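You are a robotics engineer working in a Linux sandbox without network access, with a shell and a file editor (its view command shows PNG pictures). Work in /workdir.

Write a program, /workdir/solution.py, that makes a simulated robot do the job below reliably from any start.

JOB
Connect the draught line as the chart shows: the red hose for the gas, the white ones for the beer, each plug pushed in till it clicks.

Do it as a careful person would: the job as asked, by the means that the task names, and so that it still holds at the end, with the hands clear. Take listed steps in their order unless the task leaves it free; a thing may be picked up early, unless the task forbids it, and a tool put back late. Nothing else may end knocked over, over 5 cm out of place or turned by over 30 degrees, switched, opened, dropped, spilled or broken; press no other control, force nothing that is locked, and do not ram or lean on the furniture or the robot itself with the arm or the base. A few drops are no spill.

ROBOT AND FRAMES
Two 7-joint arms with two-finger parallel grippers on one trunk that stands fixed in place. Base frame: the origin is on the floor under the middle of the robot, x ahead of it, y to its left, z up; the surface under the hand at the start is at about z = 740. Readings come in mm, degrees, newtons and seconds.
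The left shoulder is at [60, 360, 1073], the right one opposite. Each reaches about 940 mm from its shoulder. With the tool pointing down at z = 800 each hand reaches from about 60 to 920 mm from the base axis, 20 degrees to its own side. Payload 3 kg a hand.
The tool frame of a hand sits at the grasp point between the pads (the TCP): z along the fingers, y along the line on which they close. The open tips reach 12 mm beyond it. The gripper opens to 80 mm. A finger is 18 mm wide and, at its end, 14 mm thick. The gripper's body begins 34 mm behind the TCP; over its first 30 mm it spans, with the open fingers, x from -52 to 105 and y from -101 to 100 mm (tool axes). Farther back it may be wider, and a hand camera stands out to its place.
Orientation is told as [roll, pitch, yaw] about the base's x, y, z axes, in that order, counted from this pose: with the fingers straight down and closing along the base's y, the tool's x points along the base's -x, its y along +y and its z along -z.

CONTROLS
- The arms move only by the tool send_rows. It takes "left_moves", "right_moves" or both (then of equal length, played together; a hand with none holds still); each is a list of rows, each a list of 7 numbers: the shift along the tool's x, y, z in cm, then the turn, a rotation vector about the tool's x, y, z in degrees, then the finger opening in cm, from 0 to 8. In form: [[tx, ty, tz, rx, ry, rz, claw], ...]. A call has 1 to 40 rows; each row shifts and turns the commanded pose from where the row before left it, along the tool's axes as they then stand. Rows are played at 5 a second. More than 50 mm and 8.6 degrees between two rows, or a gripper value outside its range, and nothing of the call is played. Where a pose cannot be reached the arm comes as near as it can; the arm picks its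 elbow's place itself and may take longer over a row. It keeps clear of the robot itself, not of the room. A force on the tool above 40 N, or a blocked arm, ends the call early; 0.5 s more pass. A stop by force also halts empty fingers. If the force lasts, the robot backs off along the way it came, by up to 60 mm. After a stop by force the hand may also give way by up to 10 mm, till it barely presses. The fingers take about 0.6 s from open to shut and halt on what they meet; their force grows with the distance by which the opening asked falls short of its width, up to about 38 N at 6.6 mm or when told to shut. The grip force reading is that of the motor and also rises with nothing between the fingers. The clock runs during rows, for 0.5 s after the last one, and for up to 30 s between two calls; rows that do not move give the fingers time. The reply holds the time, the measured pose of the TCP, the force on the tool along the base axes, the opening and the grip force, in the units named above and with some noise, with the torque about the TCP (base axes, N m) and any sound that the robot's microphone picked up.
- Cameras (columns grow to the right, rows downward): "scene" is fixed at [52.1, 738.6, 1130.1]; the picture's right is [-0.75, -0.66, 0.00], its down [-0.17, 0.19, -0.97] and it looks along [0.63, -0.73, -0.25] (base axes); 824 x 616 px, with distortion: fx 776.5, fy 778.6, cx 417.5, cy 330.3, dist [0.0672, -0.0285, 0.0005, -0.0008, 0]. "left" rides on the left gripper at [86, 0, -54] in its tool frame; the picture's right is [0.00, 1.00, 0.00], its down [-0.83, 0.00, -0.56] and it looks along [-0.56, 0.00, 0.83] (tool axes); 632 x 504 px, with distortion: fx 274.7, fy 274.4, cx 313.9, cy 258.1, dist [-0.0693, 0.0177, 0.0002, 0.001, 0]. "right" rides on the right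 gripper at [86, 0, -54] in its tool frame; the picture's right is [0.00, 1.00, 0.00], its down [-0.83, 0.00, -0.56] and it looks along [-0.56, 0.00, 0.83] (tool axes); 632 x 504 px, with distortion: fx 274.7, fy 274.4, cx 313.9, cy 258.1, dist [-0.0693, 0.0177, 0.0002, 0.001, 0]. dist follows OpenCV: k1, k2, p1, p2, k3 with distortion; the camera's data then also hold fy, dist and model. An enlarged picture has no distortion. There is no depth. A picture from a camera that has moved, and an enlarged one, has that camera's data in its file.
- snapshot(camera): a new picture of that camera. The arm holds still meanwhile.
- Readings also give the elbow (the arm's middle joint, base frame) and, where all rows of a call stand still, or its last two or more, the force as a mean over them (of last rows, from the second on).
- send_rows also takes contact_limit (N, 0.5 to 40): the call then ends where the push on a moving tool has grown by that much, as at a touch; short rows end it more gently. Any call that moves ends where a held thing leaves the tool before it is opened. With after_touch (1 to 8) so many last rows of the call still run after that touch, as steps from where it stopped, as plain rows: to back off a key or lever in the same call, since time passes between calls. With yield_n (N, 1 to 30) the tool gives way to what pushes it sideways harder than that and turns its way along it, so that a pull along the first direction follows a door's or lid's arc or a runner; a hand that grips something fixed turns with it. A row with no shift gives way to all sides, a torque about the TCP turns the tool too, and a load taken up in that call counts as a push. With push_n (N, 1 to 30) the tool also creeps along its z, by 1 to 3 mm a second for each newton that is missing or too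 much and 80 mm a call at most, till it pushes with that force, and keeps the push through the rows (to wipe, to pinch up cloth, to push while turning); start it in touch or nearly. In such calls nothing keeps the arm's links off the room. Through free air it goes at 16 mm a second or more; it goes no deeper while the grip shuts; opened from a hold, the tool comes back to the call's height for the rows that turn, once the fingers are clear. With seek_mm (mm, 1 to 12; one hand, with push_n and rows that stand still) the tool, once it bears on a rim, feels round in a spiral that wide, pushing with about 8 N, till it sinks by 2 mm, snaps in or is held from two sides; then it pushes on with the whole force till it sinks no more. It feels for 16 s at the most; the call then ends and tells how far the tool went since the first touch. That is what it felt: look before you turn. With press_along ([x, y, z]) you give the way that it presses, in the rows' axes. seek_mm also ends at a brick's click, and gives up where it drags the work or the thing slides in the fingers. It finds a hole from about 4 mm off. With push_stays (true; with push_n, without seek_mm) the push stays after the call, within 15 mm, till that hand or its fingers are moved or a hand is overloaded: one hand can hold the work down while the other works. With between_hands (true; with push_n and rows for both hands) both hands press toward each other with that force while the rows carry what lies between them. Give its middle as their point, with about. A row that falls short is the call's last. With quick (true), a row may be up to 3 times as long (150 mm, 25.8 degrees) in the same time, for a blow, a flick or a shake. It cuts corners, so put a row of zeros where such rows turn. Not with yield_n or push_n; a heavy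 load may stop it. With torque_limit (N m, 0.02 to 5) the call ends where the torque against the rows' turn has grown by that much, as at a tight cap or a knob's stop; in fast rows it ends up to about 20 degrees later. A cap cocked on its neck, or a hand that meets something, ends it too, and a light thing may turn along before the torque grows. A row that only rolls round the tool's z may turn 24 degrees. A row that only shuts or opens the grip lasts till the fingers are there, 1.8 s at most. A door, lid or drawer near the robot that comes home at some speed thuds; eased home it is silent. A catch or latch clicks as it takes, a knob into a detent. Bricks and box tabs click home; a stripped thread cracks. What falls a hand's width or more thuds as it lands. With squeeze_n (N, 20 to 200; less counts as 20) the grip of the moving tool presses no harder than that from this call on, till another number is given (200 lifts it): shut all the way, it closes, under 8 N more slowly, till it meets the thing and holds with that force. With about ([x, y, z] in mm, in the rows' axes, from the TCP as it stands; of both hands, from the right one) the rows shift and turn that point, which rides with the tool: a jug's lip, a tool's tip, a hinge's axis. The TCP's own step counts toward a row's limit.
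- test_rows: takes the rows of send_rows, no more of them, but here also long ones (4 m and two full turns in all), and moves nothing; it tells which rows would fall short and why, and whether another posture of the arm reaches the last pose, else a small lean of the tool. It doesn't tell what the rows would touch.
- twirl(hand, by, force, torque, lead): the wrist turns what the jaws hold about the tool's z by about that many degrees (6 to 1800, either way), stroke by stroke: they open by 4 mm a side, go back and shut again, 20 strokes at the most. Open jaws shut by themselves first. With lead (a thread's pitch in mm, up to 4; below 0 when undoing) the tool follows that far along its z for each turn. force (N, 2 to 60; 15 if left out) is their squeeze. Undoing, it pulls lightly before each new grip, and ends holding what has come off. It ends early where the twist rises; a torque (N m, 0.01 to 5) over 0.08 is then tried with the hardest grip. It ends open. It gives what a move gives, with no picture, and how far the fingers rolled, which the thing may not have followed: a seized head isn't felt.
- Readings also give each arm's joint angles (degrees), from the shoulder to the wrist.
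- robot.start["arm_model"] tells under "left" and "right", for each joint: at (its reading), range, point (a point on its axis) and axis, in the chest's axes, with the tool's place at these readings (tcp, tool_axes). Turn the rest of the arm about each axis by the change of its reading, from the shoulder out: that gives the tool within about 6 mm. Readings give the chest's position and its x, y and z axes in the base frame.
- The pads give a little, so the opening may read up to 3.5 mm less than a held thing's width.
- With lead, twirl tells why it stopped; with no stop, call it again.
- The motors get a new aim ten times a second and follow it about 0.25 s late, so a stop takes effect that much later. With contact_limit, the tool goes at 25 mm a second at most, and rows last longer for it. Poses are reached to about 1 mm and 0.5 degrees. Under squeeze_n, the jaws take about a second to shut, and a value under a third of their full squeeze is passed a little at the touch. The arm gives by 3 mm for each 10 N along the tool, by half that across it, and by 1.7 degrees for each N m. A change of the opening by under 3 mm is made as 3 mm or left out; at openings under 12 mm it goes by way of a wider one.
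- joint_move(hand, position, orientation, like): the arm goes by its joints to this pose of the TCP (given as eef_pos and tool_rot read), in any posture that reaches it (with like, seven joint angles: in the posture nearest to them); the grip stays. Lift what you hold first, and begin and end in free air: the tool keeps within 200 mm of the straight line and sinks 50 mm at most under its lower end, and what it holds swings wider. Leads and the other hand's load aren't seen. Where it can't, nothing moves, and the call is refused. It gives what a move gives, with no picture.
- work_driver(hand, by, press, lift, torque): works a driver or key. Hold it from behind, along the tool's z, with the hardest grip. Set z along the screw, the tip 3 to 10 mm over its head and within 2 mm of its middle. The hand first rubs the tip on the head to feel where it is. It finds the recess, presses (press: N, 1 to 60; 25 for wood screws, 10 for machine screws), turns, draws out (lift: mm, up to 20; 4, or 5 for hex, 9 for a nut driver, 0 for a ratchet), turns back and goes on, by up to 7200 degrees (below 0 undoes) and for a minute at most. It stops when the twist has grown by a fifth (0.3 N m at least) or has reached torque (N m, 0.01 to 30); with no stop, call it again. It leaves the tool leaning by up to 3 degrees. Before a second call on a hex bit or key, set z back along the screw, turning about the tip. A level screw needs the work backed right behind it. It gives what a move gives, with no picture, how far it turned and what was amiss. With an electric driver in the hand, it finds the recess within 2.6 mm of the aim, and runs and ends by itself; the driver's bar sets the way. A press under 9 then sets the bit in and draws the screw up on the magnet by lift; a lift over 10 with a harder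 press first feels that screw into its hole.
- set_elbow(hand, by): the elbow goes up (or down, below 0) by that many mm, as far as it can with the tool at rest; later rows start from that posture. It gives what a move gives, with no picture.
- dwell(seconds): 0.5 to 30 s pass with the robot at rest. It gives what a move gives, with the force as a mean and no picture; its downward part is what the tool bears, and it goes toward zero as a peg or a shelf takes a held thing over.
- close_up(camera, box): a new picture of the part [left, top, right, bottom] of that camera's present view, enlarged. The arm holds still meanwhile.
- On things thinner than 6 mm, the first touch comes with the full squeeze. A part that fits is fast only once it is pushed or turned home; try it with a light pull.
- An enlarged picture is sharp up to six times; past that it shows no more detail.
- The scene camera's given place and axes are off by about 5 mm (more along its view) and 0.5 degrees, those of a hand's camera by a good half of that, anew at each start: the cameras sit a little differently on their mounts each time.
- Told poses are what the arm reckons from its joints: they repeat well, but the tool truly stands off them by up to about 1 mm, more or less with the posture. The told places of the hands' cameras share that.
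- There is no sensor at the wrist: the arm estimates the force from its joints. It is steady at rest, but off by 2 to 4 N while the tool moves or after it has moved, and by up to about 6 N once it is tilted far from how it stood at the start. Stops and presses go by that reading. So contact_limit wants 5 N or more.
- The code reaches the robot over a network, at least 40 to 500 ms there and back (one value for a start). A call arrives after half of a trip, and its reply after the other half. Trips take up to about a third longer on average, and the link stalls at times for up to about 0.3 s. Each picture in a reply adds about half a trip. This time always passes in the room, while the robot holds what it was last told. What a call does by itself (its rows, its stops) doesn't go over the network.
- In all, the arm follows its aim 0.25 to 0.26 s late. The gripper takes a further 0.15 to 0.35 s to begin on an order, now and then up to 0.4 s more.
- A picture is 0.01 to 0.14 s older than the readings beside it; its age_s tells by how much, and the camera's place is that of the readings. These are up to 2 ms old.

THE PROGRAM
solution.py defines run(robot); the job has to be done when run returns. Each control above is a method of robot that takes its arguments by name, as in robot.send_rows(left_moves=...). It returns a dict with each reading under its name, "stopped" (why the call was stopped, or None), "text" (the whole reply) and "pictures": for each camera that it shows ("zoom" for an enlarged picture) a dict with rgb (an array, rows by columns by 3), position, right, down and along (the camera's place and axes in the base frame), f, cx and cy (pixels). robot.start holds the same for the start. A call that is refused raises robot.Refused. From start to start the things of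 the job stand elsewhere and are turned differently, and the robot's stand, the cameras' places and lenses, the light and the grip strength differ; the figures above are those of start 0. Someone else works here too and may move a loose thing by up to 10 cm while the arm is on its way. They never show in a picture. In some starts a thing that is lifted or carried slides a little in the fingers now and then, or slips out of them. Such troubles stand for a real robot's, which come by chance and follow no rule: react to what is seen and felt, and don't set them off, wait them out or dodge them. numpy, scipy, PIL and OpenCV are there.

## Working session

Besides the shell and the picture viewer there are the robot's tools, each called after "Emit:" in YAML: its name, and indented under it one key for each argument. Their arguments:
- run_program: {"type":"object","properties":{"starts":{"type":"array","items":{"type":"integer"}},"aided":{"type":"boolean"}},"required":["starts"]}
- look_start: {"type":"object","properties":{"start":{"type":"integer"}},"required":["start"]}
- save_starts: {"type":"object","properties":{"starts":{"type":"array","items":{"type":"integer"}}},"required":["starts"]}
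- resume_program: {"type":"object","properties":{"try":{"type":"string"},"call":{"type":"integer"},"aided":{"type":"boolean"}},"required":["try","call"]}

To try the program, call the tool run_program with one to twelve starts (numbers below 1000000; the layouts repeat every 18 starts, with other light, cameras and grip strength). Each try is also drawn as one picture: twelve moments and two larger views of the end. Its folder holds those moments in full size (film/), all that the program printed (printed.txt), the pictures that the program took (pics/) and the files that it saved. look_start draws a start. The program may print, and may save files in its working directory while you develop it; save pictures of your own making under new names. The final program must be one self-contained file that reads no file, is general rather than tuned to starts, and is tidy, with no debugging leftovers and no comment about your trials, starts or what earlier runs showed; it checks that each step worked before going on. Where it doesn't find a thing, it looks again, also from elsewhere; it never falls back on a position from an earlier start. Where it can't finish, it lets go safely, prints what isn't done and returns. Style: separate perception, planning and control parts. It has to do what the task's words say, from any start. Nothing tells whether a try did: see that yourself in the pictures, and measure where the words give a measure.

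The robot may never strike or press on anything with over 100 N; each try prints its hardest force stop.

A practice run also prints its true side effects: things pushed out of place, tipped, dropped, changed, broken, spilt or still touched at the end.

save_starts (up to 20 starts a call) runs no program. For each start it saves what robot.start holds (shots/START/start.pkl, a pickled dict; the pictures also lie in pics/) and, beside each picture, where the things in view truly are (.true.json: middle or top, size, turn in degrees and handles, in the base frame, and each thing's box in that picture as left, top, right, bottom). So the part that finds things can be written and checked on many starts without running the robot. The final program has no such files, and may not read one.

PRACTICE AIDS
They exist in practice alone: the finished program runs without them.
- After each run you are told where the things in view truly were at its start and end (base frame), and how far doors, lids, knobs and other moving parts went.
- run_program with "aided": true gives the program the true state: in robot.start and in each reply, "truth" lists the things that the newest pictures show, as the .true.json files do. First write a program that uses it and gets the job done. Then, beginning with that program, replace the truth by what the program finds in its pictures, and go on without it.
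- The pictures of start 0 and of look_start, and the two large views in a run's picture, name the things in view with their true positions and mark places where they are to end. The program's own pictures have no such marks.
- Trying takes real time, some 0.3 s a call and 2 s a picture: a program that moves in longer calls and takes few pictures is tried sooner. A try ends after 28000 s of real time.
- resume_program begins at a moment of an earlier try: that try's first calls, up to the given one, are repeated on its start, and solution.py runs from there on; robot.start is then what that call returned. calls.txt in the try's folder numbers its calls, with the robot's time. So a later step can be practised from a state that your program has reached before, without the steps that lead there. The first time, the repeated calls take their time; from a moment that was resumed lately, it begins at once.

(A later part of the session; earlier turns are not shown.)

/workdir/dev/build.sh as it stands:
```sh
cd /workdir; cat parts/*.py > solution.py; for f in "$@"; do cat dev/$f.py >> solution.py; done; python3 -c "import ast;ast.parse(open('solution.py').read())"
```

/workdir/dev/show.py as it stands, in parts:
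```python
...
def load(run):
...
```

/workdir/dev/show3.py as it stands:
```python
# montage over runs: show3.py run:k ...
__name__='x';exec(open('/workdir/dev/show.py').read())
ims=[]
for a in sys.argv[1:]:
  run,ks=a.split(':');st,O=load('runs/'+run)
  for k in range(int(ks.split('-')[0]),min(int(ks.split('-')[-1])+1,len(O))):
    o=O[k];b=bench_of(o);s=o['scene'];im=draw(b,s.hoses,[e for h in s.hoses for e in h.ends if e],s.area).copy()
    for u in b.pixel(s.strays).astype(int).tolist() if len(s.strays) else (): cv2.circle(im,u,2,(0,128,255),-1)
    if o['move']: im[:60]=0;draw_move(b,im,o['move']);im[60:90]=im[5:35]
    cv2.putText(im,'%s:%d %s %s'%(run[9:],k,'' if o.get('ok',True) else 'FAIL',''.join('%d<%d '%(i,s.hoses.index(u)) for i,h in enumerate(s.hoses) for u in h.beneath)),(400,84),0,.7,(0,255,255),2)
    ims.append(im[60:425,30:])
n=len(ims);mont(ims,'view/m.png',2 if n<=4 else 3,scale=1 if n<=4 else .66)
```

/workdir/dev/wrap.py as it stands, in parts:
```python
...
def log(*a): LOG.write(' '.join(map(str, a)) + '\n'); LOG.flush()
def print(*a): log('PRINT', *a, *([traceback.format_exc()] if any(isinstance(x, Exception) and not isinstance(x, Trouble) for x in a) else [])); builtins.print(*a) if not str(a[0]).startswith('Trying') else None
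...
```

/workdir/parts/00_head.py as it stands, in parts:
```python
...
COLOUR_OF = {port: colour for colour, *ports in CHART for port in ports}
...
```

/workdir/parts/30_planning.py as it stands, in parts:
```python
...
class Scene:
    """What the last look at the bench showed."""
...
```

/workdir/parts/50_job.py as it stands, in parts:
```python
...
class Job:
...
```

Emit:
resume_program:
  try: "033_start98"
  call: 237

```text
start 98: the program ran to its end; ended at 588 s after 0 calls; force stops 0; side effects: none; picture: runs/036_start98/film.png
truly, at the start (base frame, mm): red hose middle [601.0, 175.0, 744.0]; hose plug middle [621.0, 43.0, 748.0], turned 24.0 degrees; hose plug middle [673.0, 62.0, 748.0], turned 24.0 degrees; white hose middle [490.0, 173.0, 744.0]; hose plug middle [500.0, 39.0, 748.0], turned 20.0 degrees; hose plug middle [554.0, 54.0, 748.0], turned 20.0 degrees; white hose middle [672.0, -203.0, 744.0]; hose plug middle [655.0, -69.0, 748.0], turned -1.0 degrees; hose plug middle [711.0, -74.0, 748.0], turned -1.0 degrees; white hose middle [577.0, -169.0, 744.0]; hose plug middle [550.0, -37.0, 748.0], turned 4.0 degrees; hose plug middle [606.0, -38.0, 748.0], turned 3.0 degrees; notched divider middle [565.0, 345.0, 780.0], turned 0.0 degrees; stubby bottle middle [697.0, 357.0, 824.0], turned -15.0 degrees; stubby bottle middle [697.0, 443.0, 824.0], turned -40.0 degrees; stubby bottle middle [783.0, 357.0, 824.0], turned -65.0 degrees
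truly, at the end (base frame, mm): red hose middle [601.0, 200.0, 771.0]; hose plug middle [729.0, 149.0, 792.0], turned -91.0 degrees; hose plug middle [729.0, 250.0, 792.0], turned -89.0 degrees; white hose middle [492.0, 185.0, 744.0]; hose plug middle [526.0, 56.0, 748.0], turned 93.0 degrees; hose plug middle [581.0, 81.0, 748.0], turned 37.0 degrees; white hose middle [615.0, -198.0, 769.0]; hose plug middle [729.0, -77.0, 792.0], turned -88.0 degrees; hose plug middle [729.0, -320.0, 792.0], turned 72.0 degrees; white hose middle [581.0, 56.0, 760.0]; hose plug middle [729.0, 101.0, 792.0], turned -98.0 degrees; hose plug middle [663.0, -77.0, 749.0], turned 48.0 degrees; mini keg middle [890.0, 125.0, 805.0], turned 0.0 degrees
(most recent call last):
  File "solution.py", line 2189, in run
    try: _run(robot)
         ~~~~^^^^^^^
  File "solution.py", line 2129, in run
    job = Job(robot)
  File "solution.py", line 2196, in init
    _init(self, robot); self.entered = set(COLOUR_OF)
    ~~~~~^^^^^^^^^^^^^
  File "solution.py", line 1964, in __init__
    self.hands = {side: Hand(robot, side) for side in ("left", "right")}
                        ~~~~^^^^^^^^^^^^^
  File "solution.py", line 1603, in __init__
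    self.lens = robot.start["pictures"][side]
                ~~~~~~~~~~~~~~~~~~~~~~~^^^^^^
KeyError: 'left'

 presses 0 cpu 0
```

```bash
cd /workdir && cat > dev/res.py <<'EOF'

_init = Job.__init__
def init(self, robot):
    st = dict(robot.start); st['pictures'] = {s: robot.snapshot(camera=s)['pictures'][s] for s in ('left', 'right')}
    assert 'arm_model' in st, list(st)
    robot.start = st
    _init(self, robot); self.entered = set(COLOUR_OF)
Job.__init__ = init
EOF
sh dev/build.sh wrap res
```

```text
(no output)
```

Emit:
resume_program:
  try: "033_start101"
  call: 271

```text
start 101: the program ran to its end; ended at 903 s after 123 calls; force stops 0; side effects: none; picture: runs/037_start101/film.png
truly, at the start (base frame, mm): red hose middle [664.0, 126.0, 751.0]; hose plug middle [654.0, -8.0, 748.0], turned 14.0 degrees; hose plug middle [709.0, 0.0, 748.0], turned 21.0 degrees; white hose middle [680.0, 252.0, 744.0]; hose plug middle [575.0, 169.0, 748.0], turned -36.0 degrees; hose plug middle [617.0, 133.0, 748.0], turned -28.0 degrees; white hose middle [684.0, -228.0, 744.0]; hose plug middle [660.0, -99.0, 748.0], turned 3.0 degrees; hose plug middle [707.0, -94.0, 748.0], turned 6.0 degrees; white hose middle [583.0, -285.0, 745.0]; hose plug middle [549.0, -166.0, 751.0], turned -62.0 degrees; hose plug middle [581.0, -153.0, 748.0], turned 168.0 degrees; notched divider middle [615.0, 345.0, 780.0], turned 0.0 degrees; stubby bottle middle [751.0, 366.0, 824.0], turned -17.0 degrees; thumb nut middle [562.0, 430.0, 747.0], turned -90.0 degrees; locking peg middle [617.0, 446.0, 749.0], turned -90.0 degrees
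truly, at the end (base frame, mm): red hose middle [651.0, 201.0, 772.0]; hose plug middle [779.0, 149.0, 792.0], turned -91.0 degrees; hose plug middle [779.0, 250.0, 792.0], turned -90.0 degrees; white hose middle [669.0, -38.0, 772.0]; hose plug middle [779.0, -176.0, 792.0], turned -93.0 degrees; hose plug middle [779.0, 101.0, 792.0], turned -97.0 degrees; white hose middle [665.0, -198.0, 768.0]; hose plug middle [779.0, -77.0, 792.0], turned -80.0 degrees; hose plug middle [779.0, -320.0, 792.0], turned -83.0 degrees; white hose middle [537.0, -184.0, 746.0]; hose plug middle [510.0, -58.0, 751.0], turned -69.0 degrees; hose plug middle [535.0, -57.0, 749.0], turned 76.0 degrees
Looking again: not every socket was found
Looking again: not every socket was found
Looking again: not every socket was found
Looking again: not every socket was found
Giving up: the sockets were not found
Not done: CO2 OUT to KEG GAS
Not done: KEG BEER to FILTER IN
Not done: FILTER OUT to COOLER IN
Not done: COOLER OUT to TAP IN
 presses 0 cpu 20
```

```bash
cd /workdir && cat > dev/mkres.py <<'EOF'
# mkres.py run:k ...  -> dev/res.py with the state of those moments; prints the call numbers
import sys,re,pickle,numpy as np
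S={}
for a in sys.argv[1:]:
    run,k=a.split(':');L=open('runs/%s/log.txt'%run).read().split('\n');t=0;n=0;side=[];last='r'
    for l in L:
        m=re.match(r'\s+([\d.]+) ([lr]) \[',l)
        if m:
            last=m[2]
            if n<=int(k):t=float(m[1])
        if l.startswith('SCENE'): n+=1;side.append(dict(l='left',r='right')[last])
    C=[l.split() for l in open('runs/%s/calls.txt'%run) if l[0].isdigit()]
    print(a,[c for c in C if float(c[1])<=t+0.05][-1][0])
    sc=[r[1] for r in pickle.load(open('runs/%s/rec.pkl'%run,'rb'))['rec'] if r[0]=='scene']
    by={s:c for s,c in zip(side,sc)}
    for s,o in(('left','right'),('right','left')): by.setdefault(s,by.get(o))
    S[t]=dict(area=[float(v) for v in sc[0]['area']],entered=list(sc[int(k)]['taken']),sockets={s:{p:v.tolist() for p,v in c['sockets'].items()} for s,c in by.items()},mount={s:c['mount'].tolist() for s,c in by.items()})
open('dev/res.py','w').write('''
STATES = %r
_init = Job.__init__
def init(self, robot):
    st = dict(robot.start); st['pictures'] = {s: robot.snapshot(camera=s)['pictures'][s] for s in ('left', 'right')}
    robot.start = st
    _init(self, robot); self.state = STATES[min(STATES, key=lambda t: abs(t - st['t']))]
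    self.entered = set(self.state['entered'])
Job.__init__ = init
def fs(self):
    self.sockets = {s: {p: np.array(v) for p, v in d.items()} for s, d in self.state['sockets'].items()}
    for s, h in self.hands.items(): h.mount = np.array(self.state['mount'][s])
    self.scene = Scene(self.sockets['right'], tuple(self.state['area']), [], (), np.zeros((0, 3)))
Job.find_sockets = fs
'''%S)
EOF
python3 dev/mkres.py 033_start101:11 033_start101:16 033_start98:10 033_start98:12 033_start98:23 033_start99:16 033_start99:18; sh dev/build.sh wrap res
```

```text
033_start101:11 271
033_start101:16 354
033_start98:10 237
033_start98:12 291
033_start98:23 490
033_start99:16 352
033_start99:18 412
```

Emit:
resume_program:
  try: "033_start101"
  call: 271

```text
start 101: the program ran to its end; ended at 942 s after 93 calls; force stops 1, the hardest at 44 N; side effects: none; picture: runs/038_start101/film.png
truly, at the start (base frame, mm): red hose middle [664.0, 126.0, 751.0]; hose plug middle [654.0, -8.0, 748.0], turned 14.0 degrees; hose plug middle [709.0, 0.0, 748.0], turned 21.0 degrees; white hose middle [680.0, 252.0, 744.0]; hose plug middle [575.0, 169.0, 748.0], turned -36.0 degrees; hose plug middle [617.0, 133.0, 748.0], turned -28.0 degrees; white hose middle [684.0, -228.0, 744.0]; hose plug middle [660.0, -99.0, 748.0], turned 3.0 degrees; hose plug middle [707.0, -94.0, 748.0], turned 6.0 degrees; white hose middle [583.0, -285.0, 745.0]; hose plug middle [549.0, -166.0, 751.0], turned -62.0 degrees; hose plug middle [581.0, -153.0, 748.0], turned 168.0 degrees; notched divider middle [615.0, 345.0, 780.0], turned 0.0 degrees; stubby bottle middle [751.0, 366.0, 824.0], turned -17.0 degrees; thumb nut middle [562.0, 430.0, 747.0], turned -90.0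 degrees; locking peg middle [617.0, 446.0, 749.0], turned -90.0 degrees
truly, at the end (base frame, mm): red hose middle [651.0, 201.0, 772.0]; hose plug middle [779.0, 149.0, 792.0], turned -91.0 degrees; hose plug middle [779.0, 250.0, 792.0], turned -90.0 degrees; white hose middle [669.0, -38.0, 772.0]; hose plug middle [779.0, -176.0, 792.0], turned -94.0 degrees; hose plug middle [779.0, 101.0, 792.0], turned -105.0 degrees; white hose middle [665.0, -198.0, 768.0]; hose plug middle [779.0, -77.0, 792.0], turned -76.0 degrees; hose plug middle [779.0, -320.0, 792.0], turned -81.0 degrees; white hose middle [660.0, -120.0, 774.0]; hose plug middle [779.0, -224.0, 792.0], turned -89.0 degrees; hose plug middle [779.0, -13.0, 792.0], turned -119.0 degrees; thumb nut middle [562.0, 485.0, 747.0], turned -90.0 degrees; thumb nut middle [562.0, 430.0, 747.0], turned -90.0 degrees
All four lines are connected.
hIpI presses 0 cpu 26
```

Emit:
resume_program:
  try: "033_start101"
  call: 354

```text
start 101: the program ran to its end; ended at 1413 s after 174 calls; force stops 0; side effects: none; picture: runs/039_start101/film.png
truly, at the start (base frame, mm): red hose middle [664.0, 126.0, 751.0]; hose plug middle [654.0, -8.0, 748.0], turned 14.0 degrees; hose plug middle [709.0, 0.0, 748.0], turned 21.0 degrees; white hose middle [680.0, 252.0, 744.0]; hose plug middle [575.0, 169.0, 748.0], turned -36.0 degrees; hose plug middle [617.0, 133.0, 748.0], turned -28.0 degrees; white hose middle [684.0, -228.0, 744.0]; hose plug middle [660.0, -99.0, 748.0], turned 3.0 degrees; hose plug middle [707.0, -94.0, 748.0], turned 6.0 degrees; white hose middle [583.0, -285.0, 745.0]; hose plug middle [549.0, -166.0, 751.0], turned -62.0 degrees; hose plug middle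 [581.0, -153.0, 748.0], turned 168.0 degrees; notched divider middle [615.0, 345.0, 780.0], turned 0.0 degrees; stubby bottle middle [751.0, 366.0, 824.0], turned -17.0 degrees; thumb nut middle [562.0, 430.0, 747.0], turned -90.0 degrees; locking peg middle [617.0, 446.0, 749.0], turned -90.0 degrees
truly, at the end (base frame, mm): red hose middle [651.0, 200.0, 772.0]; hose plug middle [779.0, 149.0, 792.0], turned -91.0 degrees; hose plug middle [779.0, 250.0, 792.0], turned -90.0 degrees; white hose middle [669.0, -37.0, 771.0]; hose plug middle [779.0, -176.0, 792.0], turned -98.0 degrees; hose plug middle [779.0, 101.0, 792.0], turned -144.0 degrees; white hose middle [665.0, -197.0, 768.0]; hose plug middle [779.0, -77.0, 792.0], turned -56.0 degrees; hose plug middle [779.0, -320.0, 792.0], turned -80.0 degrees; white hose middle [660.0, -115.0, 770.0]; hose plug middle [779.0, -13.0, 792.0], turned 87.0 degrees; hose plug middle [779.0, -224.0, 792.0], turned 90.0 degrees; thumb nut middle [562.0, 485.0, 747.0], turned -90.0 degrees; thumb nut middle [562.0, 430.0, 747.0], turned -90.0 degrees
All four lines are connected.
hhrp!p!pIppI presses 0 cpu 69
```

Emit:
resume_program:
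  try: "033_start98"
  call: 237

```text
start 98: the program ran to its end; ended at 1221 s after 247 calls; force stops 0; side effects: none; picture: runs/040_start98/film.png
truly, at the start (base frame, mm): red hose middle [601.0, 175.0, 744.0]; hose plug middle [621.0, 43.0, 748.0], turned 24.0 degrees; hose plug middle [673.0, 62.0, 748.0], turned 24.0 degrees; white hose middle [490.0, 173.0, 744.0]; hose plug middle [500.0, 39.0, 748.0], turned 20.0 degrees; hose plug middle [554.0, 54.0, 748.0], turned 20.0 degrees; white hose middle [672.0, -203.0, 744.0]; hose plug middle [655.0, -69.0, 748.0], turned -1.0 degrees; hose plug middle [711.0, -74.0, 748.0], turned -1.0 degrees; white hose middle [577.0, -169.0, 744.0]; hose plug middle [550.0, -37.0, 748.0], turned 4.0 degrees; hose plug middle [606.0, -38.0, 748.0], turned 3.0 degrees; notched divider middle [565.0, 345.0, 780.0], turned 0.0 degrees; stubby bottle middle [697.0, 357.0, 824.0], turned -15.0 degrees; stubby bottle middle [697.0, 443.0, 824.0], turned -40.0 degrees; stubby bottle middle [783.0, 357.0, 824.0], turned -65.0 degrees
truly, at the end (base frame, mm): red hose middle [601.0, 200.0, 770.0]; hose plug middle [729.0, 149.0, 792.0], turned -92.0 degrees; hose plug middle [729.0, 250.0, 792.0], turned -89.0 degrees; white hose middle [645.0, -134.0, 777.0]; hose plug middle [729.0, -224.0, 792.0], turned -96.0 degrees; hose plug middle [729.0, -13.0, 792.0], turned 115.0 degrees; white hose middle [615.0, -197.0, 768.0]; hose plug middle [729.0, -77.0, 792.0], turned -79.0 degrees; hose plug middle [729.0, -320.0, 792.0], turned 78.0 degrees; white hose middle [620.0, -37.0, 770.0]; hose plug middle [729.0, 100.0, 792.0], turned -30.0 degrees; hose plug middle [729.0, -176.0, 792.0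], turned -12.0 degrees; thumb nut middle [512.0, 430.0, 747.0], turned -90.0 degrees; notched divider middle [565.0, 345.0, 780.0], turned 0.0 degrees; locking peg middle [567.0, 446.0, 749.0], turned -90.0 degrees
All four lines are connected.
ppIII!prrI!ppI presses 0 cpu 84
```

Emit:
resume_program:
  try: "033_start99"
  call: 352

```text
start 99: the program ran to its end; ended at 1106 s after 72 calls; force stops 3, the hardest at 44 N; side effects: none; picture: runs/041_start99/film.png
truly, at the start (base frame, mm): red hose middle [713.0, 257.0, 744.0]; hose plug middle [669.0, 131.0, 748.0], turned -4.0 degrees; hose plug middle [725.0, 124.0, 748.0], turned -4.0 degrees; white hose middle [549.0, 247.0, 744.0]; hose plug middle [563.0, 113.0, 748.0], turned 22.0 degrees; hose plug middle [616.0, 131.0, 748.0], turned 22.0 degrees; white hose middle [760.0, -205.0, 744.0]; hose plug middle [718.0, -98.0, 748.0], turned 41.0 degrees; hose plug middle [763.0, -66.0, 748.0], turned 39.0 degrees; white hose middle [566.0, -158.0, 744.0]; hose plug middle [556.0, -24.0, 748.0], turned -4.0 degrees; hose plug middle [611.0, -32.0, 748.0], turned -4.0 degrees; notched divider middle [615.0, 395.0, 780.0], turned 0.0 degrees; stubby bottle middle [747.0, 407.0, 824.0], turned -15.0 degrees
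truly, at the end (base frame, mm): red hose middle [651.0, 251.0, 769.0]; hose plug middle [779.0, 199.0, 792.0], turned -93.0 degrees; hose plug middle [779.0, 300.0, 792.0], turned -91.0 degrees; white hose middle [659.0, -66.0, 769.0]; hose plug middle [779.0, -174.0, 792.0], turned 58.0 degrees; hose plug middle [779.0, 37.0, 792.0], turned -112.0 degrees; white hose middle [669.0, -131.0, 769.0]; hose plug middle [779.0, -27.0, 792.0], turned 87.0 degrees; hose plug middle [779.0, -270.0, 792.0], turned 86.0 degrees; white hose middle [671.0, 14.0, 771.0]; hose plug middle [779.0, 151.0, 792.0], turned 81.0 degrees; hose plug middle [779.0, -126.0, 792.0], turned 89.0 degrees; thumb nut middle [562.0, 480.0, 747.0], turned -90.0 degrees; thumb nut middle [562.0, 535.0, 747.0], turned -90.0 degrees; notched divider middle [615.0, 395.0, 780.0], turned 0.0 degrees
All four lines are connected.
IpI presses 0 cpu 20
```

```bash
cd /workdir && export OMP_NUM_THREADS=1 && sh dev/build.sh wrap res res2 && grep -hE "MOVE|PRINT T" runs/039_start101/log.txt runs/040_start98/log.txt | grep -B1 PRINT | cut -c1-150; python3 dev/show3.py 039_start101:0-9 040_start98:0-13
```

```text
MOVE pull white left None link 4 [604.7  75.4 -52. ] cost 17.84 0.30 [638.8  82.7 -32.3]
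PRINT Trying anew: the hose is not where it was
MOVE pull white left None link 15 [577.1 106.7 -46.5] cost 18.89 0.30 [579.6  71.8 -14. ]
PRINT Trying anew: the hose is not where it was
--
MOVE insert white right FILTER OUT link 21 [ 542.3 -148.2  110.5] cost 8.53 4.50 [ 663.6 -222.3    0. ]
PRINT Trying anew: the plug does not click
--
MOVE insert white right FILTER OUT link 21 [ 577.9 -198.8   17. ] cost 5.45 1.22 [ 663.1 -222.9    0. ]
PRINT Trying anew: the plug does not click
```

Emit:
resume_program:
  try: "033_start98"
  call: 490

```text
start 98: the program ran to its end; ended at 1677 s after 172 calls; force stops 3, the hardest at 48 N; side effects: none; picture: runs/042_start98/film.png
truly, at the start (base frame, mm): red hose middle [601.0, 175.0, 744.0]; hose plug middle [621.0, 43.0, 748.0], turned 24.0 degrees; hose plug middle [673.0, 62.0, 748.0], turned 24.0 degrees; white hose middle [490.0, 173.0, 744.0]; hose plug middle [500.0, 39.0, 748.0], turned 20.0 degrees; hose plug middle [554.0, 54.0, 748.0], turned 20.0 degrees; white hose middle [672.0, -203.0, 744.0]; hose plug middle [655.0, -69.0, 748.0], turned -1.0 degrees; hose plug middle [711.0, -74.0, 748.0], turned -1.0 degrees; white hose middle [577.0, -169.0, 744.0]; hose plug middle [550.0, -37.0, 748.0], turned 4.0 degrees; hose plug middle [606.0, -38.0, 748.0], turned 3.0 degrees; notched divider middle [565.0, 345.0, 780.0], turned 0.0 degrees; stubby bottle middle [697.0, 357.0, 824.0], turned -15.0 degrees; stubby bottle middle [697.0, 443.0, 824.0], turned -40.0 degrees; stubby bottle middle [783.0, 357.0, 824.0], turned -65.0 degrees
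truly, at the end (base frame, mm): red hose middle [601.0, 200.0, 770.0]; hose plug middle [729.0, 149.0, 792.0], turned -97.0 degrees; hose plug middle [729.0, 250.0, 792.0], turned -89.0 degrees; white hose middle [609.0, -117.0, 772.0]; hose plug middle [729.0, -224.0, 792.0], turned 90.0 degrees; hose plug middle [729.0, -13.0, 792.0], turned -180.0 degrees; white hose middle [636.0, -219.0, 778.0]; hose plug middle [729.0, -77.0, 792.0], turned -45.0 degrees; hose plug middle [729.0, -320.0, 792.0], turned -3.0 degrees; white hose middle [621.0, -36.0, 769.0]; hose plug middle [729.0, 101.0, 792.0], turned -26.0 degrees; hose plug middle [729.0, -176.0, 792.0], turned -127.0 degrees; thumb nut middle [512.0, 485.0, 747.0], turned -90.0 degrees; thumb nut middle [512.0, 430.0, 747.0], turned -90.0 degrees; notched divider middle [565.0, 345.0, 780.0], turned 0.0 degrees; locking peg middle [567.0, 446.0, 749.0], turned -90.0 degrees
Not done: CO2 OUT to KEG GAS
hIhII presses 4 cpu 34
```

View /workdir/view/m.png

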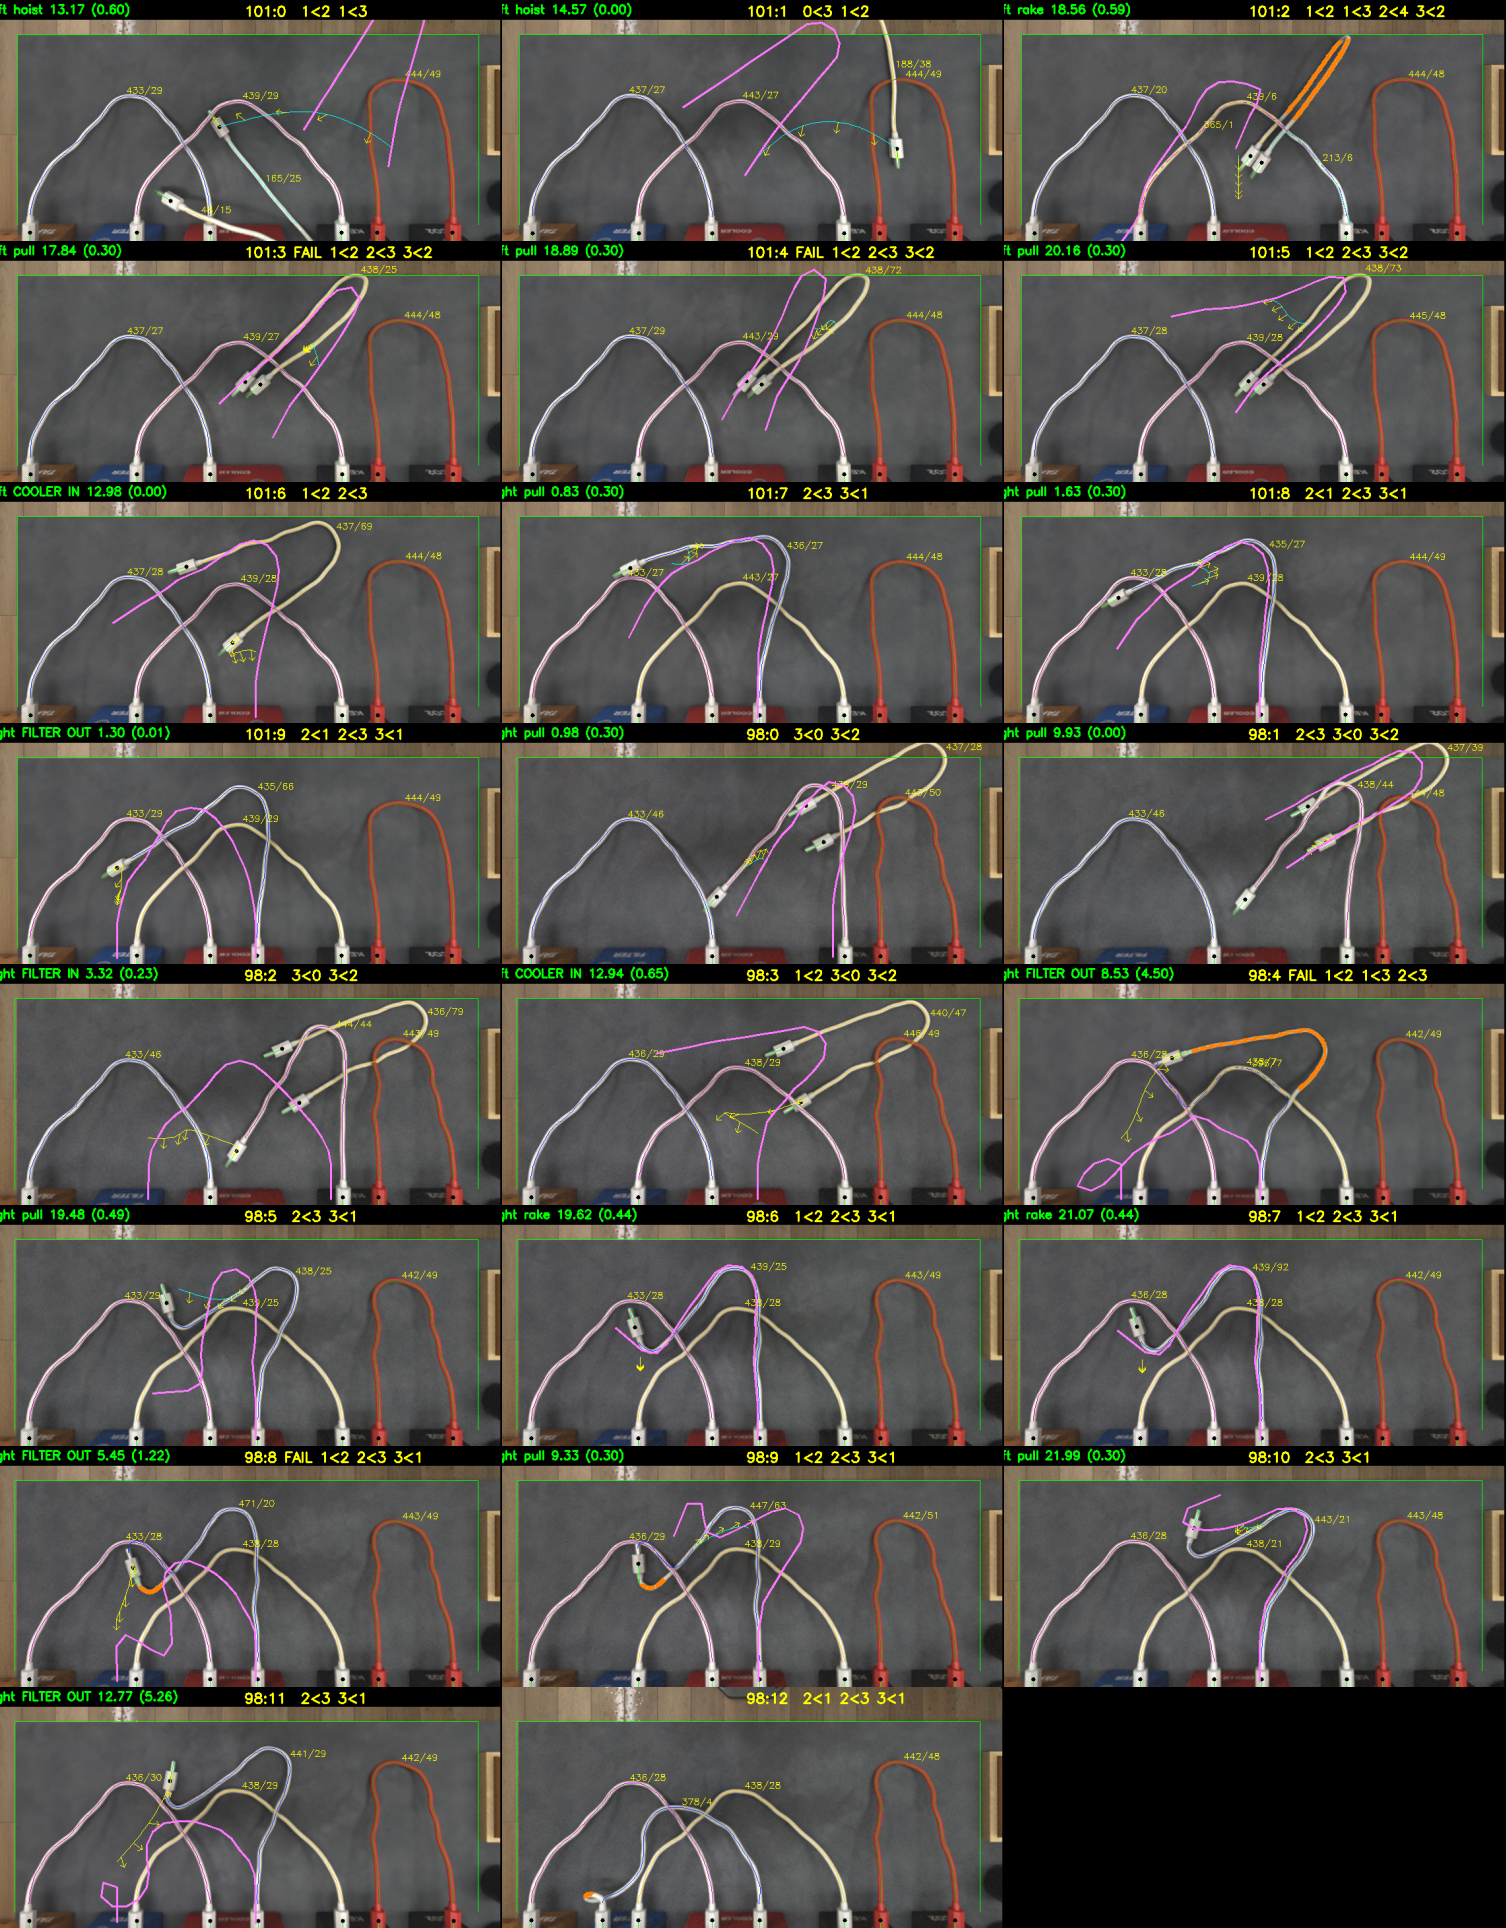

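```bash
cd /workdir && export OMP_NUM_THREADS=1 && sed -n 1,75p runs/042_start98/log.txt | sed 's/J \[[^]]*\]//; s/stops so far[^N]*N//; s/the commanded pose.*//' | cut -c1-210; python3 dev/show3.py 042_start98:0-9
```

```text
   1246.4 l [ 349.7  480.  1120.1] [-0.2, 0.1, 0.1] F [0.1, 0.6, -0.5] w 80.0  
   1246.4 r [ 601.9  -34.8 1093.2] [-0.1, 8.0, 0.1] F [-0.8, -3.0, -1.0] w 80.0  
   1248.0 l [ 349.8  480.  1120.1] [-0.2, 0.1, 0.1] F [0.2, 0.5, -0.6] w 80.0  
   1248.9 r [ 602.1  -35.  1093. ] [-0.1, 8.0, 0.1] F [-0.8, -3.0, -1.0] w 80.0  
SCENE ('CO2 OUT', 'COOLER OUT', 'KEG BEER', 'KEG GAS', 'TAP IN') [('r', ['CO2 OUT', 'KEG GAS'], 443, 49, True, []), ('w', ['COOLER OUT', 'TAP IN'], 437, 46, True, []), ('w', ['KEG BEER'], 434, 27, True, [3]), (
PRESS COOLER OUT
   1254.7 r [684.6 -76.6 990.5] [0.0, -30.1, -0.1] F [-0.4, -2.4, 0.1] w 80.0  
   1256.1 r [684.7 -76.1 874. ] [0.0, -30.1, -0.2] F [-0.6, -1.9, 0.3] w 25.1  
   1260.0 r [709.8 -76.4 800.5] [0.0, -30.0, -0.2] F [-2.8, -2.5, 2.2] w 25.1  
   1261.7 r [709.7 -76.3 800.7] [0.0, -30.0, -0.2] F [-3.0, -2.6, 2.1] w 15.9  
   1264.8 r [710.8 -76.  800.2] [0.0, -29.5, -0.2] F [-3.3, -2.1, 2.1] w 15.9   stopped in row 12 (right hand): the force on the tool changed by as much as was asked; 
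   1266.3 r [710.7 -75.9 800. ] [-0.3, -29.9, -0.1] F [-13.2, -4.2, 2.2] w 15.9  
   1268.7 r [710.7 -75.9 800. ] [-0.3, -29.8, -0.1] F [-1.4, -1.7, 1.4] w 24.9  
   1271.4 r [690.4 -75.4 844.2] [-0.3, -29.9, -0.1] F [-0.1, -1.0, -0.3] w 24.9  
   1278.1 r [689.8 -76.8 989.7] [0.0, -30.1, -0.2] F [0.1, -0.9, 0.8] w 80.0  
   1280.3 r [ 601.3  -34.5 1094. ] [0.1, 8.0, 0.1] F [-1.1, -1.4, 0.2] w 80.0  
SCENE ('CO2 OUT', 'COOLER OUT', 'KEG BEER', 'KEG GAS', 'TAP IN') [('r', ['CO2 OUT', 'KEG GAS'], 443, 50, True, []), ('w', ['COOLER OUT', 'TAP IN'], 436, 43, True, []), ('w', ['KEG BEER'], 439, 42, True, [3]), (
PRESS KEG BEER
   1286.4 r [ 350.  -480.4 1120.4] [0.3, -0.2, 0.2] F [-0.8, -2.9, 0.2] w 80.0  
   1289.2 l [696.7 101.8 990.2] [0.3, -24.9, 0.1] F [0.1, 1.0, -1.0] w 80.0  
   1290.5 l [697.1 101.9 877.1] [0.0, -25.2, 0.1] F [1.5, -0.2, -0.7] w 24.6  
   1294.3 l [718.  102.6 801.2] [0.1, -25.0, 0.1] F [0.3, 1.4, -0.9] w 24.6  
   1296.3 l [717.7 102.1 801.3] [0.1, -25.1, 0.0] F [-0.6, -0.1, -0.9] w 15.8  
   1299.4 l [717.9 101.4 801.1] [0.5, -24.3, -0.2] F [-3.6, 0.9, 0.2] w 15.8   stopped in row 12 (left hand): the force on the tool changed by as much as was asked; 
   1301.0 l [718.  101.4 801.2] [0.5, -24.1, -0.3] F [-14.4, 1.4, 3.3] w 15.8  
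   1303.2 l [718.  101.5 801.2] [0.5, -24.0, -0.4] F [0.0, 0.9, -1.3] w 24.8  
   1305.9 l [702.4 100.9 845.8] [0.6, -24.0, -0.4] F [0.0, 1.1, -0.6] w 24.8  
   1312.5 l [703.8 101.1 989.3] [0.5, -24.1, -0.4] F [-0.8, 0.8, -1.9] w 79.5  
   1314.7 l [ 603.3  -36.6 1096.4] [-0.1, 7.8, 0.1] F [-0.2, -0.8, -1.4] w 79.5  
SCENE ('CO2 OUT', 'COOLER OUT', 'KEG BEER', 'KEG GAS', 'TAP IN') [('r', ['CO2 OUT', 'KEG GAS'], 442, 49, True, []), ('w', ['COOLER OUT', 'TAP IN'], 440, 47, True, []), ('w', ['KEG BEER'], 438, 47, True, [3]), (
PRESS KEG GAS
   1320.3 l [696.9 149.8 990.6] [-0.2, -24.8, -0.1] F [-0.2, 0.7, -1.8] w 79.5  
   1322.2 l [696.9 150.6 876.2] [-0.1, -25.1, 0.0] F [-0.8, 0.5, -2.2] w 25.3  
   1326.1 l [717.5 149.5 800.7] [-0.1, -25.1, 0.0] F [-1.1, 0.6, -1.3] w 25.3  
   1327.6 l [717.6 149.8 800.4] [-0.1, -25.1, -0.2] F [-1.6, -0.3, -1.5] w 16.0  
   1330.8 l [717.9 149.5 800.2] [-0.2, -24.4, -0.2] F [-3.9, -0.8, -1.5] w 15.9   stopped in row 12 (left hand): the force on the tool changed by as much as was asked; 
   1332.3 l [718.  149.6 800.1] [-0.1, -24.6, -0.2] F [-16.2, 0.7, 0.1] w 15.9  
   1334.9 l [718.  149.6 800.1] [-0.1, -24.6, -0.2] F [-1.2, 0.9, -1.5] w 24.9  
   1337.6 l [701.1 150.  845.9] [0.1, -24.9, 0.0] F [0.2, 0.7, -1.2] w 24.9  
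   1344.1 l [700.1 149.6 990.3] [0.1, -24.8, 0.0] F [-0.3, 0.8, -3.0] w 80.0  
   1346.7 l [ 603.7  -35.8 1096.2] [-0.1, 8.0, 0.0] F [-2.3, 0.3, -0.9] w 80.0  
SCENE ('CO2 OUT', 'COOLER OUT', 'KEG BEER', 'KEG GAS', 'TAP IN') [('r', ['CO2 OUT', 'KEG GAS'], 442, 49, True, []), ('w', ['COOLER OUT', 'TAP IN'], 436, 41, True, []), ('w', ['KEG BEER'], 438, 42, True, [3]), (
PRESS TAP IN
   1352.9 l [ 349.8  480.4 1120.3] [-0.2, -0.1, -0.2] F [-0.6, 0.5, -0.8] w 80.0  
   1355.5 r [ 695.6 -318.6  990.3] [0.0, -24.9, -0.3] F [-1.0, -4.1, 1.4] w 80.0  
   1356.8 r [ 695.7 -318.6  876.3] [0.1, -24.9, 0.2] F [-0.6, -1.1, 1.0] w 25.1  
   1360.7 r [ 717.  -318.6  800.6] [0.1, -24.8, 0.2] F [-0.8, -0.1, -0.5] w 25.1  
   1362.3 r [ 716.7 -319.2  800.6] [0.1, -24.8, 0.1] F [-2.1, -2.1, -0.5] w 15.8  
   1365.2 r [ 717.2 -319.3  800.9] [-0.1, -23.9, 0.1] F [-4.3, -1.9, -0.2] w 15.8   stopped in row 11 (right hand): the force on the tool changed by as much as was asked; 
   1366.8 r [ 717.1 -319.4  800.9] [-0.1, -23.7, 0.1] F [-14.7, -2.5, 2.8] w 15.8  
   1369.1 r [ 717.1 -319.4  801. ] [-0.1, -23.6, 0.1] F [-0.3, -0.6, -1.6] w 24.8  
   1371.8 r [ 701.6 -319.6  845.2] [-0.1, -23.6, 0.1] F [0.2, -0.5, 1.5] w 24.8  
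   1378.3 r [ 700.5 -319.2  990.4] [-0.1, -23.7, 0.1] F [-1.7, -2.5, 0.3] w 80.0  
   1380.6 r [ 601.4  -35.1 1093.3] [0.1, 7.9, -0.1] F [-2.2, -1.8, 0.8] w 80.0  
SCENE ('CO2 OUT', 'COOLER OUT', 'KEG BEER', 'KEG GAS', 'TAP IN') [('r', ['CO2 OUT', 'KEG GAS'], 443, 50, True, []), ('w', ['COOLER OUT', 'TAP IN'], 436, 44, True, []), ('w', ['KEG BEER'], 434, 44, True, [3]), (
MOVE hoist white right None link 21 [590.2 -29.3 -24.5] cost 5.11 0.60 [ 635.5 -174.3   47.4]
   1387.0 r [589.8 -29.3 990.4] [0.1, 0.2, -24.6] F [-0.6, -2.2, 0.8] w 80.0  
   1388.8 r [590.  -29.3 880.1] [0.0, 0.0, -24.5] F [-0.4, -2.0, -1.2] w 24.8  
   FIT [597.7 -32.7 748.3] -23.9 pitch -0.0 from [596.5 -32.4 748.3] -24.5 q 0.98
   1390.8 r [592.7 -30.4 811.7] [0.0, -24.9, -23.9] F [-0.2, -1.6, 0.8] w 24.8  
   FIT [597.7 -32.8 748.5] -23.9 pitch 5.4 from [597.7 -32.7 748.3] -23.9 q 0.83
   TEST 19 True
   1392.8 r [592.3 -29.8 806.5] [0.0, -24.9, -23.9] F [-0.4, -0.8, 2.2] w 24.8  
   1395.6 r [592.4 -30.5 756.5] [0.0, -24.9, -23.9] F [-1.2, -1.4, 1.9] w 24.8  
   1397.1 r [592.4 -30.6 756.4] [0.0, -24.9, -23.9] F [-1.4, -1.1, 1.2] w 15.8  
   1411.2 r [ 589.4  -29.  1085.8] [-0.1, -25.0, -24.4] F [-1.1, -0.6, 0.5] w 15.8  
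   1419.3 r [ 635.9 -173.5  801. ] [0.2, -24.9, 47.1] F [-1.6, 0.4, 1.0] w 15.8  
   1421.7 r [ 635.9 -173.3  761.2] [0.0, -25.0, 47.3] F [-2.4, 0.4, 2.7] w 15.8  
   1423.0 r [ 635.7 -172.9  761.2] [-0.1, -25.2, 47.5] F [-1.4, 1.0, 2.8] w 24.7  
   1426.3 r [ 635.3 -173.3  824.8] [0.0, -25.1, 47.3] F [-1.8, -0.9, -0.2] w 24.8  
   1433.7 r [ 635.2 -174.   989.4] [0.0, -25.0, 47.4] F [-2.9, -1.0, -0.5] w 80.0  
   1436.7 r [ 601.9  -35.6 1092.8] [-0.1, 8.0, -0.2] F [-1.2, -2.8, -0.1] w 80.0  
SCENE ('CO2 OUT', 'COOLER OUT', 'KEG BEER', 'KEG GAS', 'TAP IN') [('r', ['CO2 OUT', 'KEG GAS'], 443, 49, True, []), ('w', ['COOLER OUT', 'TAP IN'], 430, 55, True, [3, 3]), ('w', ['KEG BEER'], 435, 45, True, [])
MOVE insert white right FILTER IN link 21 [657.6 -61.  -43.5] cost 1.29 0.01 [ 663.1 -174.9    0. ]
   1441.0 r [658.  -60.9 989.7] [0.0, -0.1, -43.6] F [-0.7, 0.1, 0.8] w 80.0  
```

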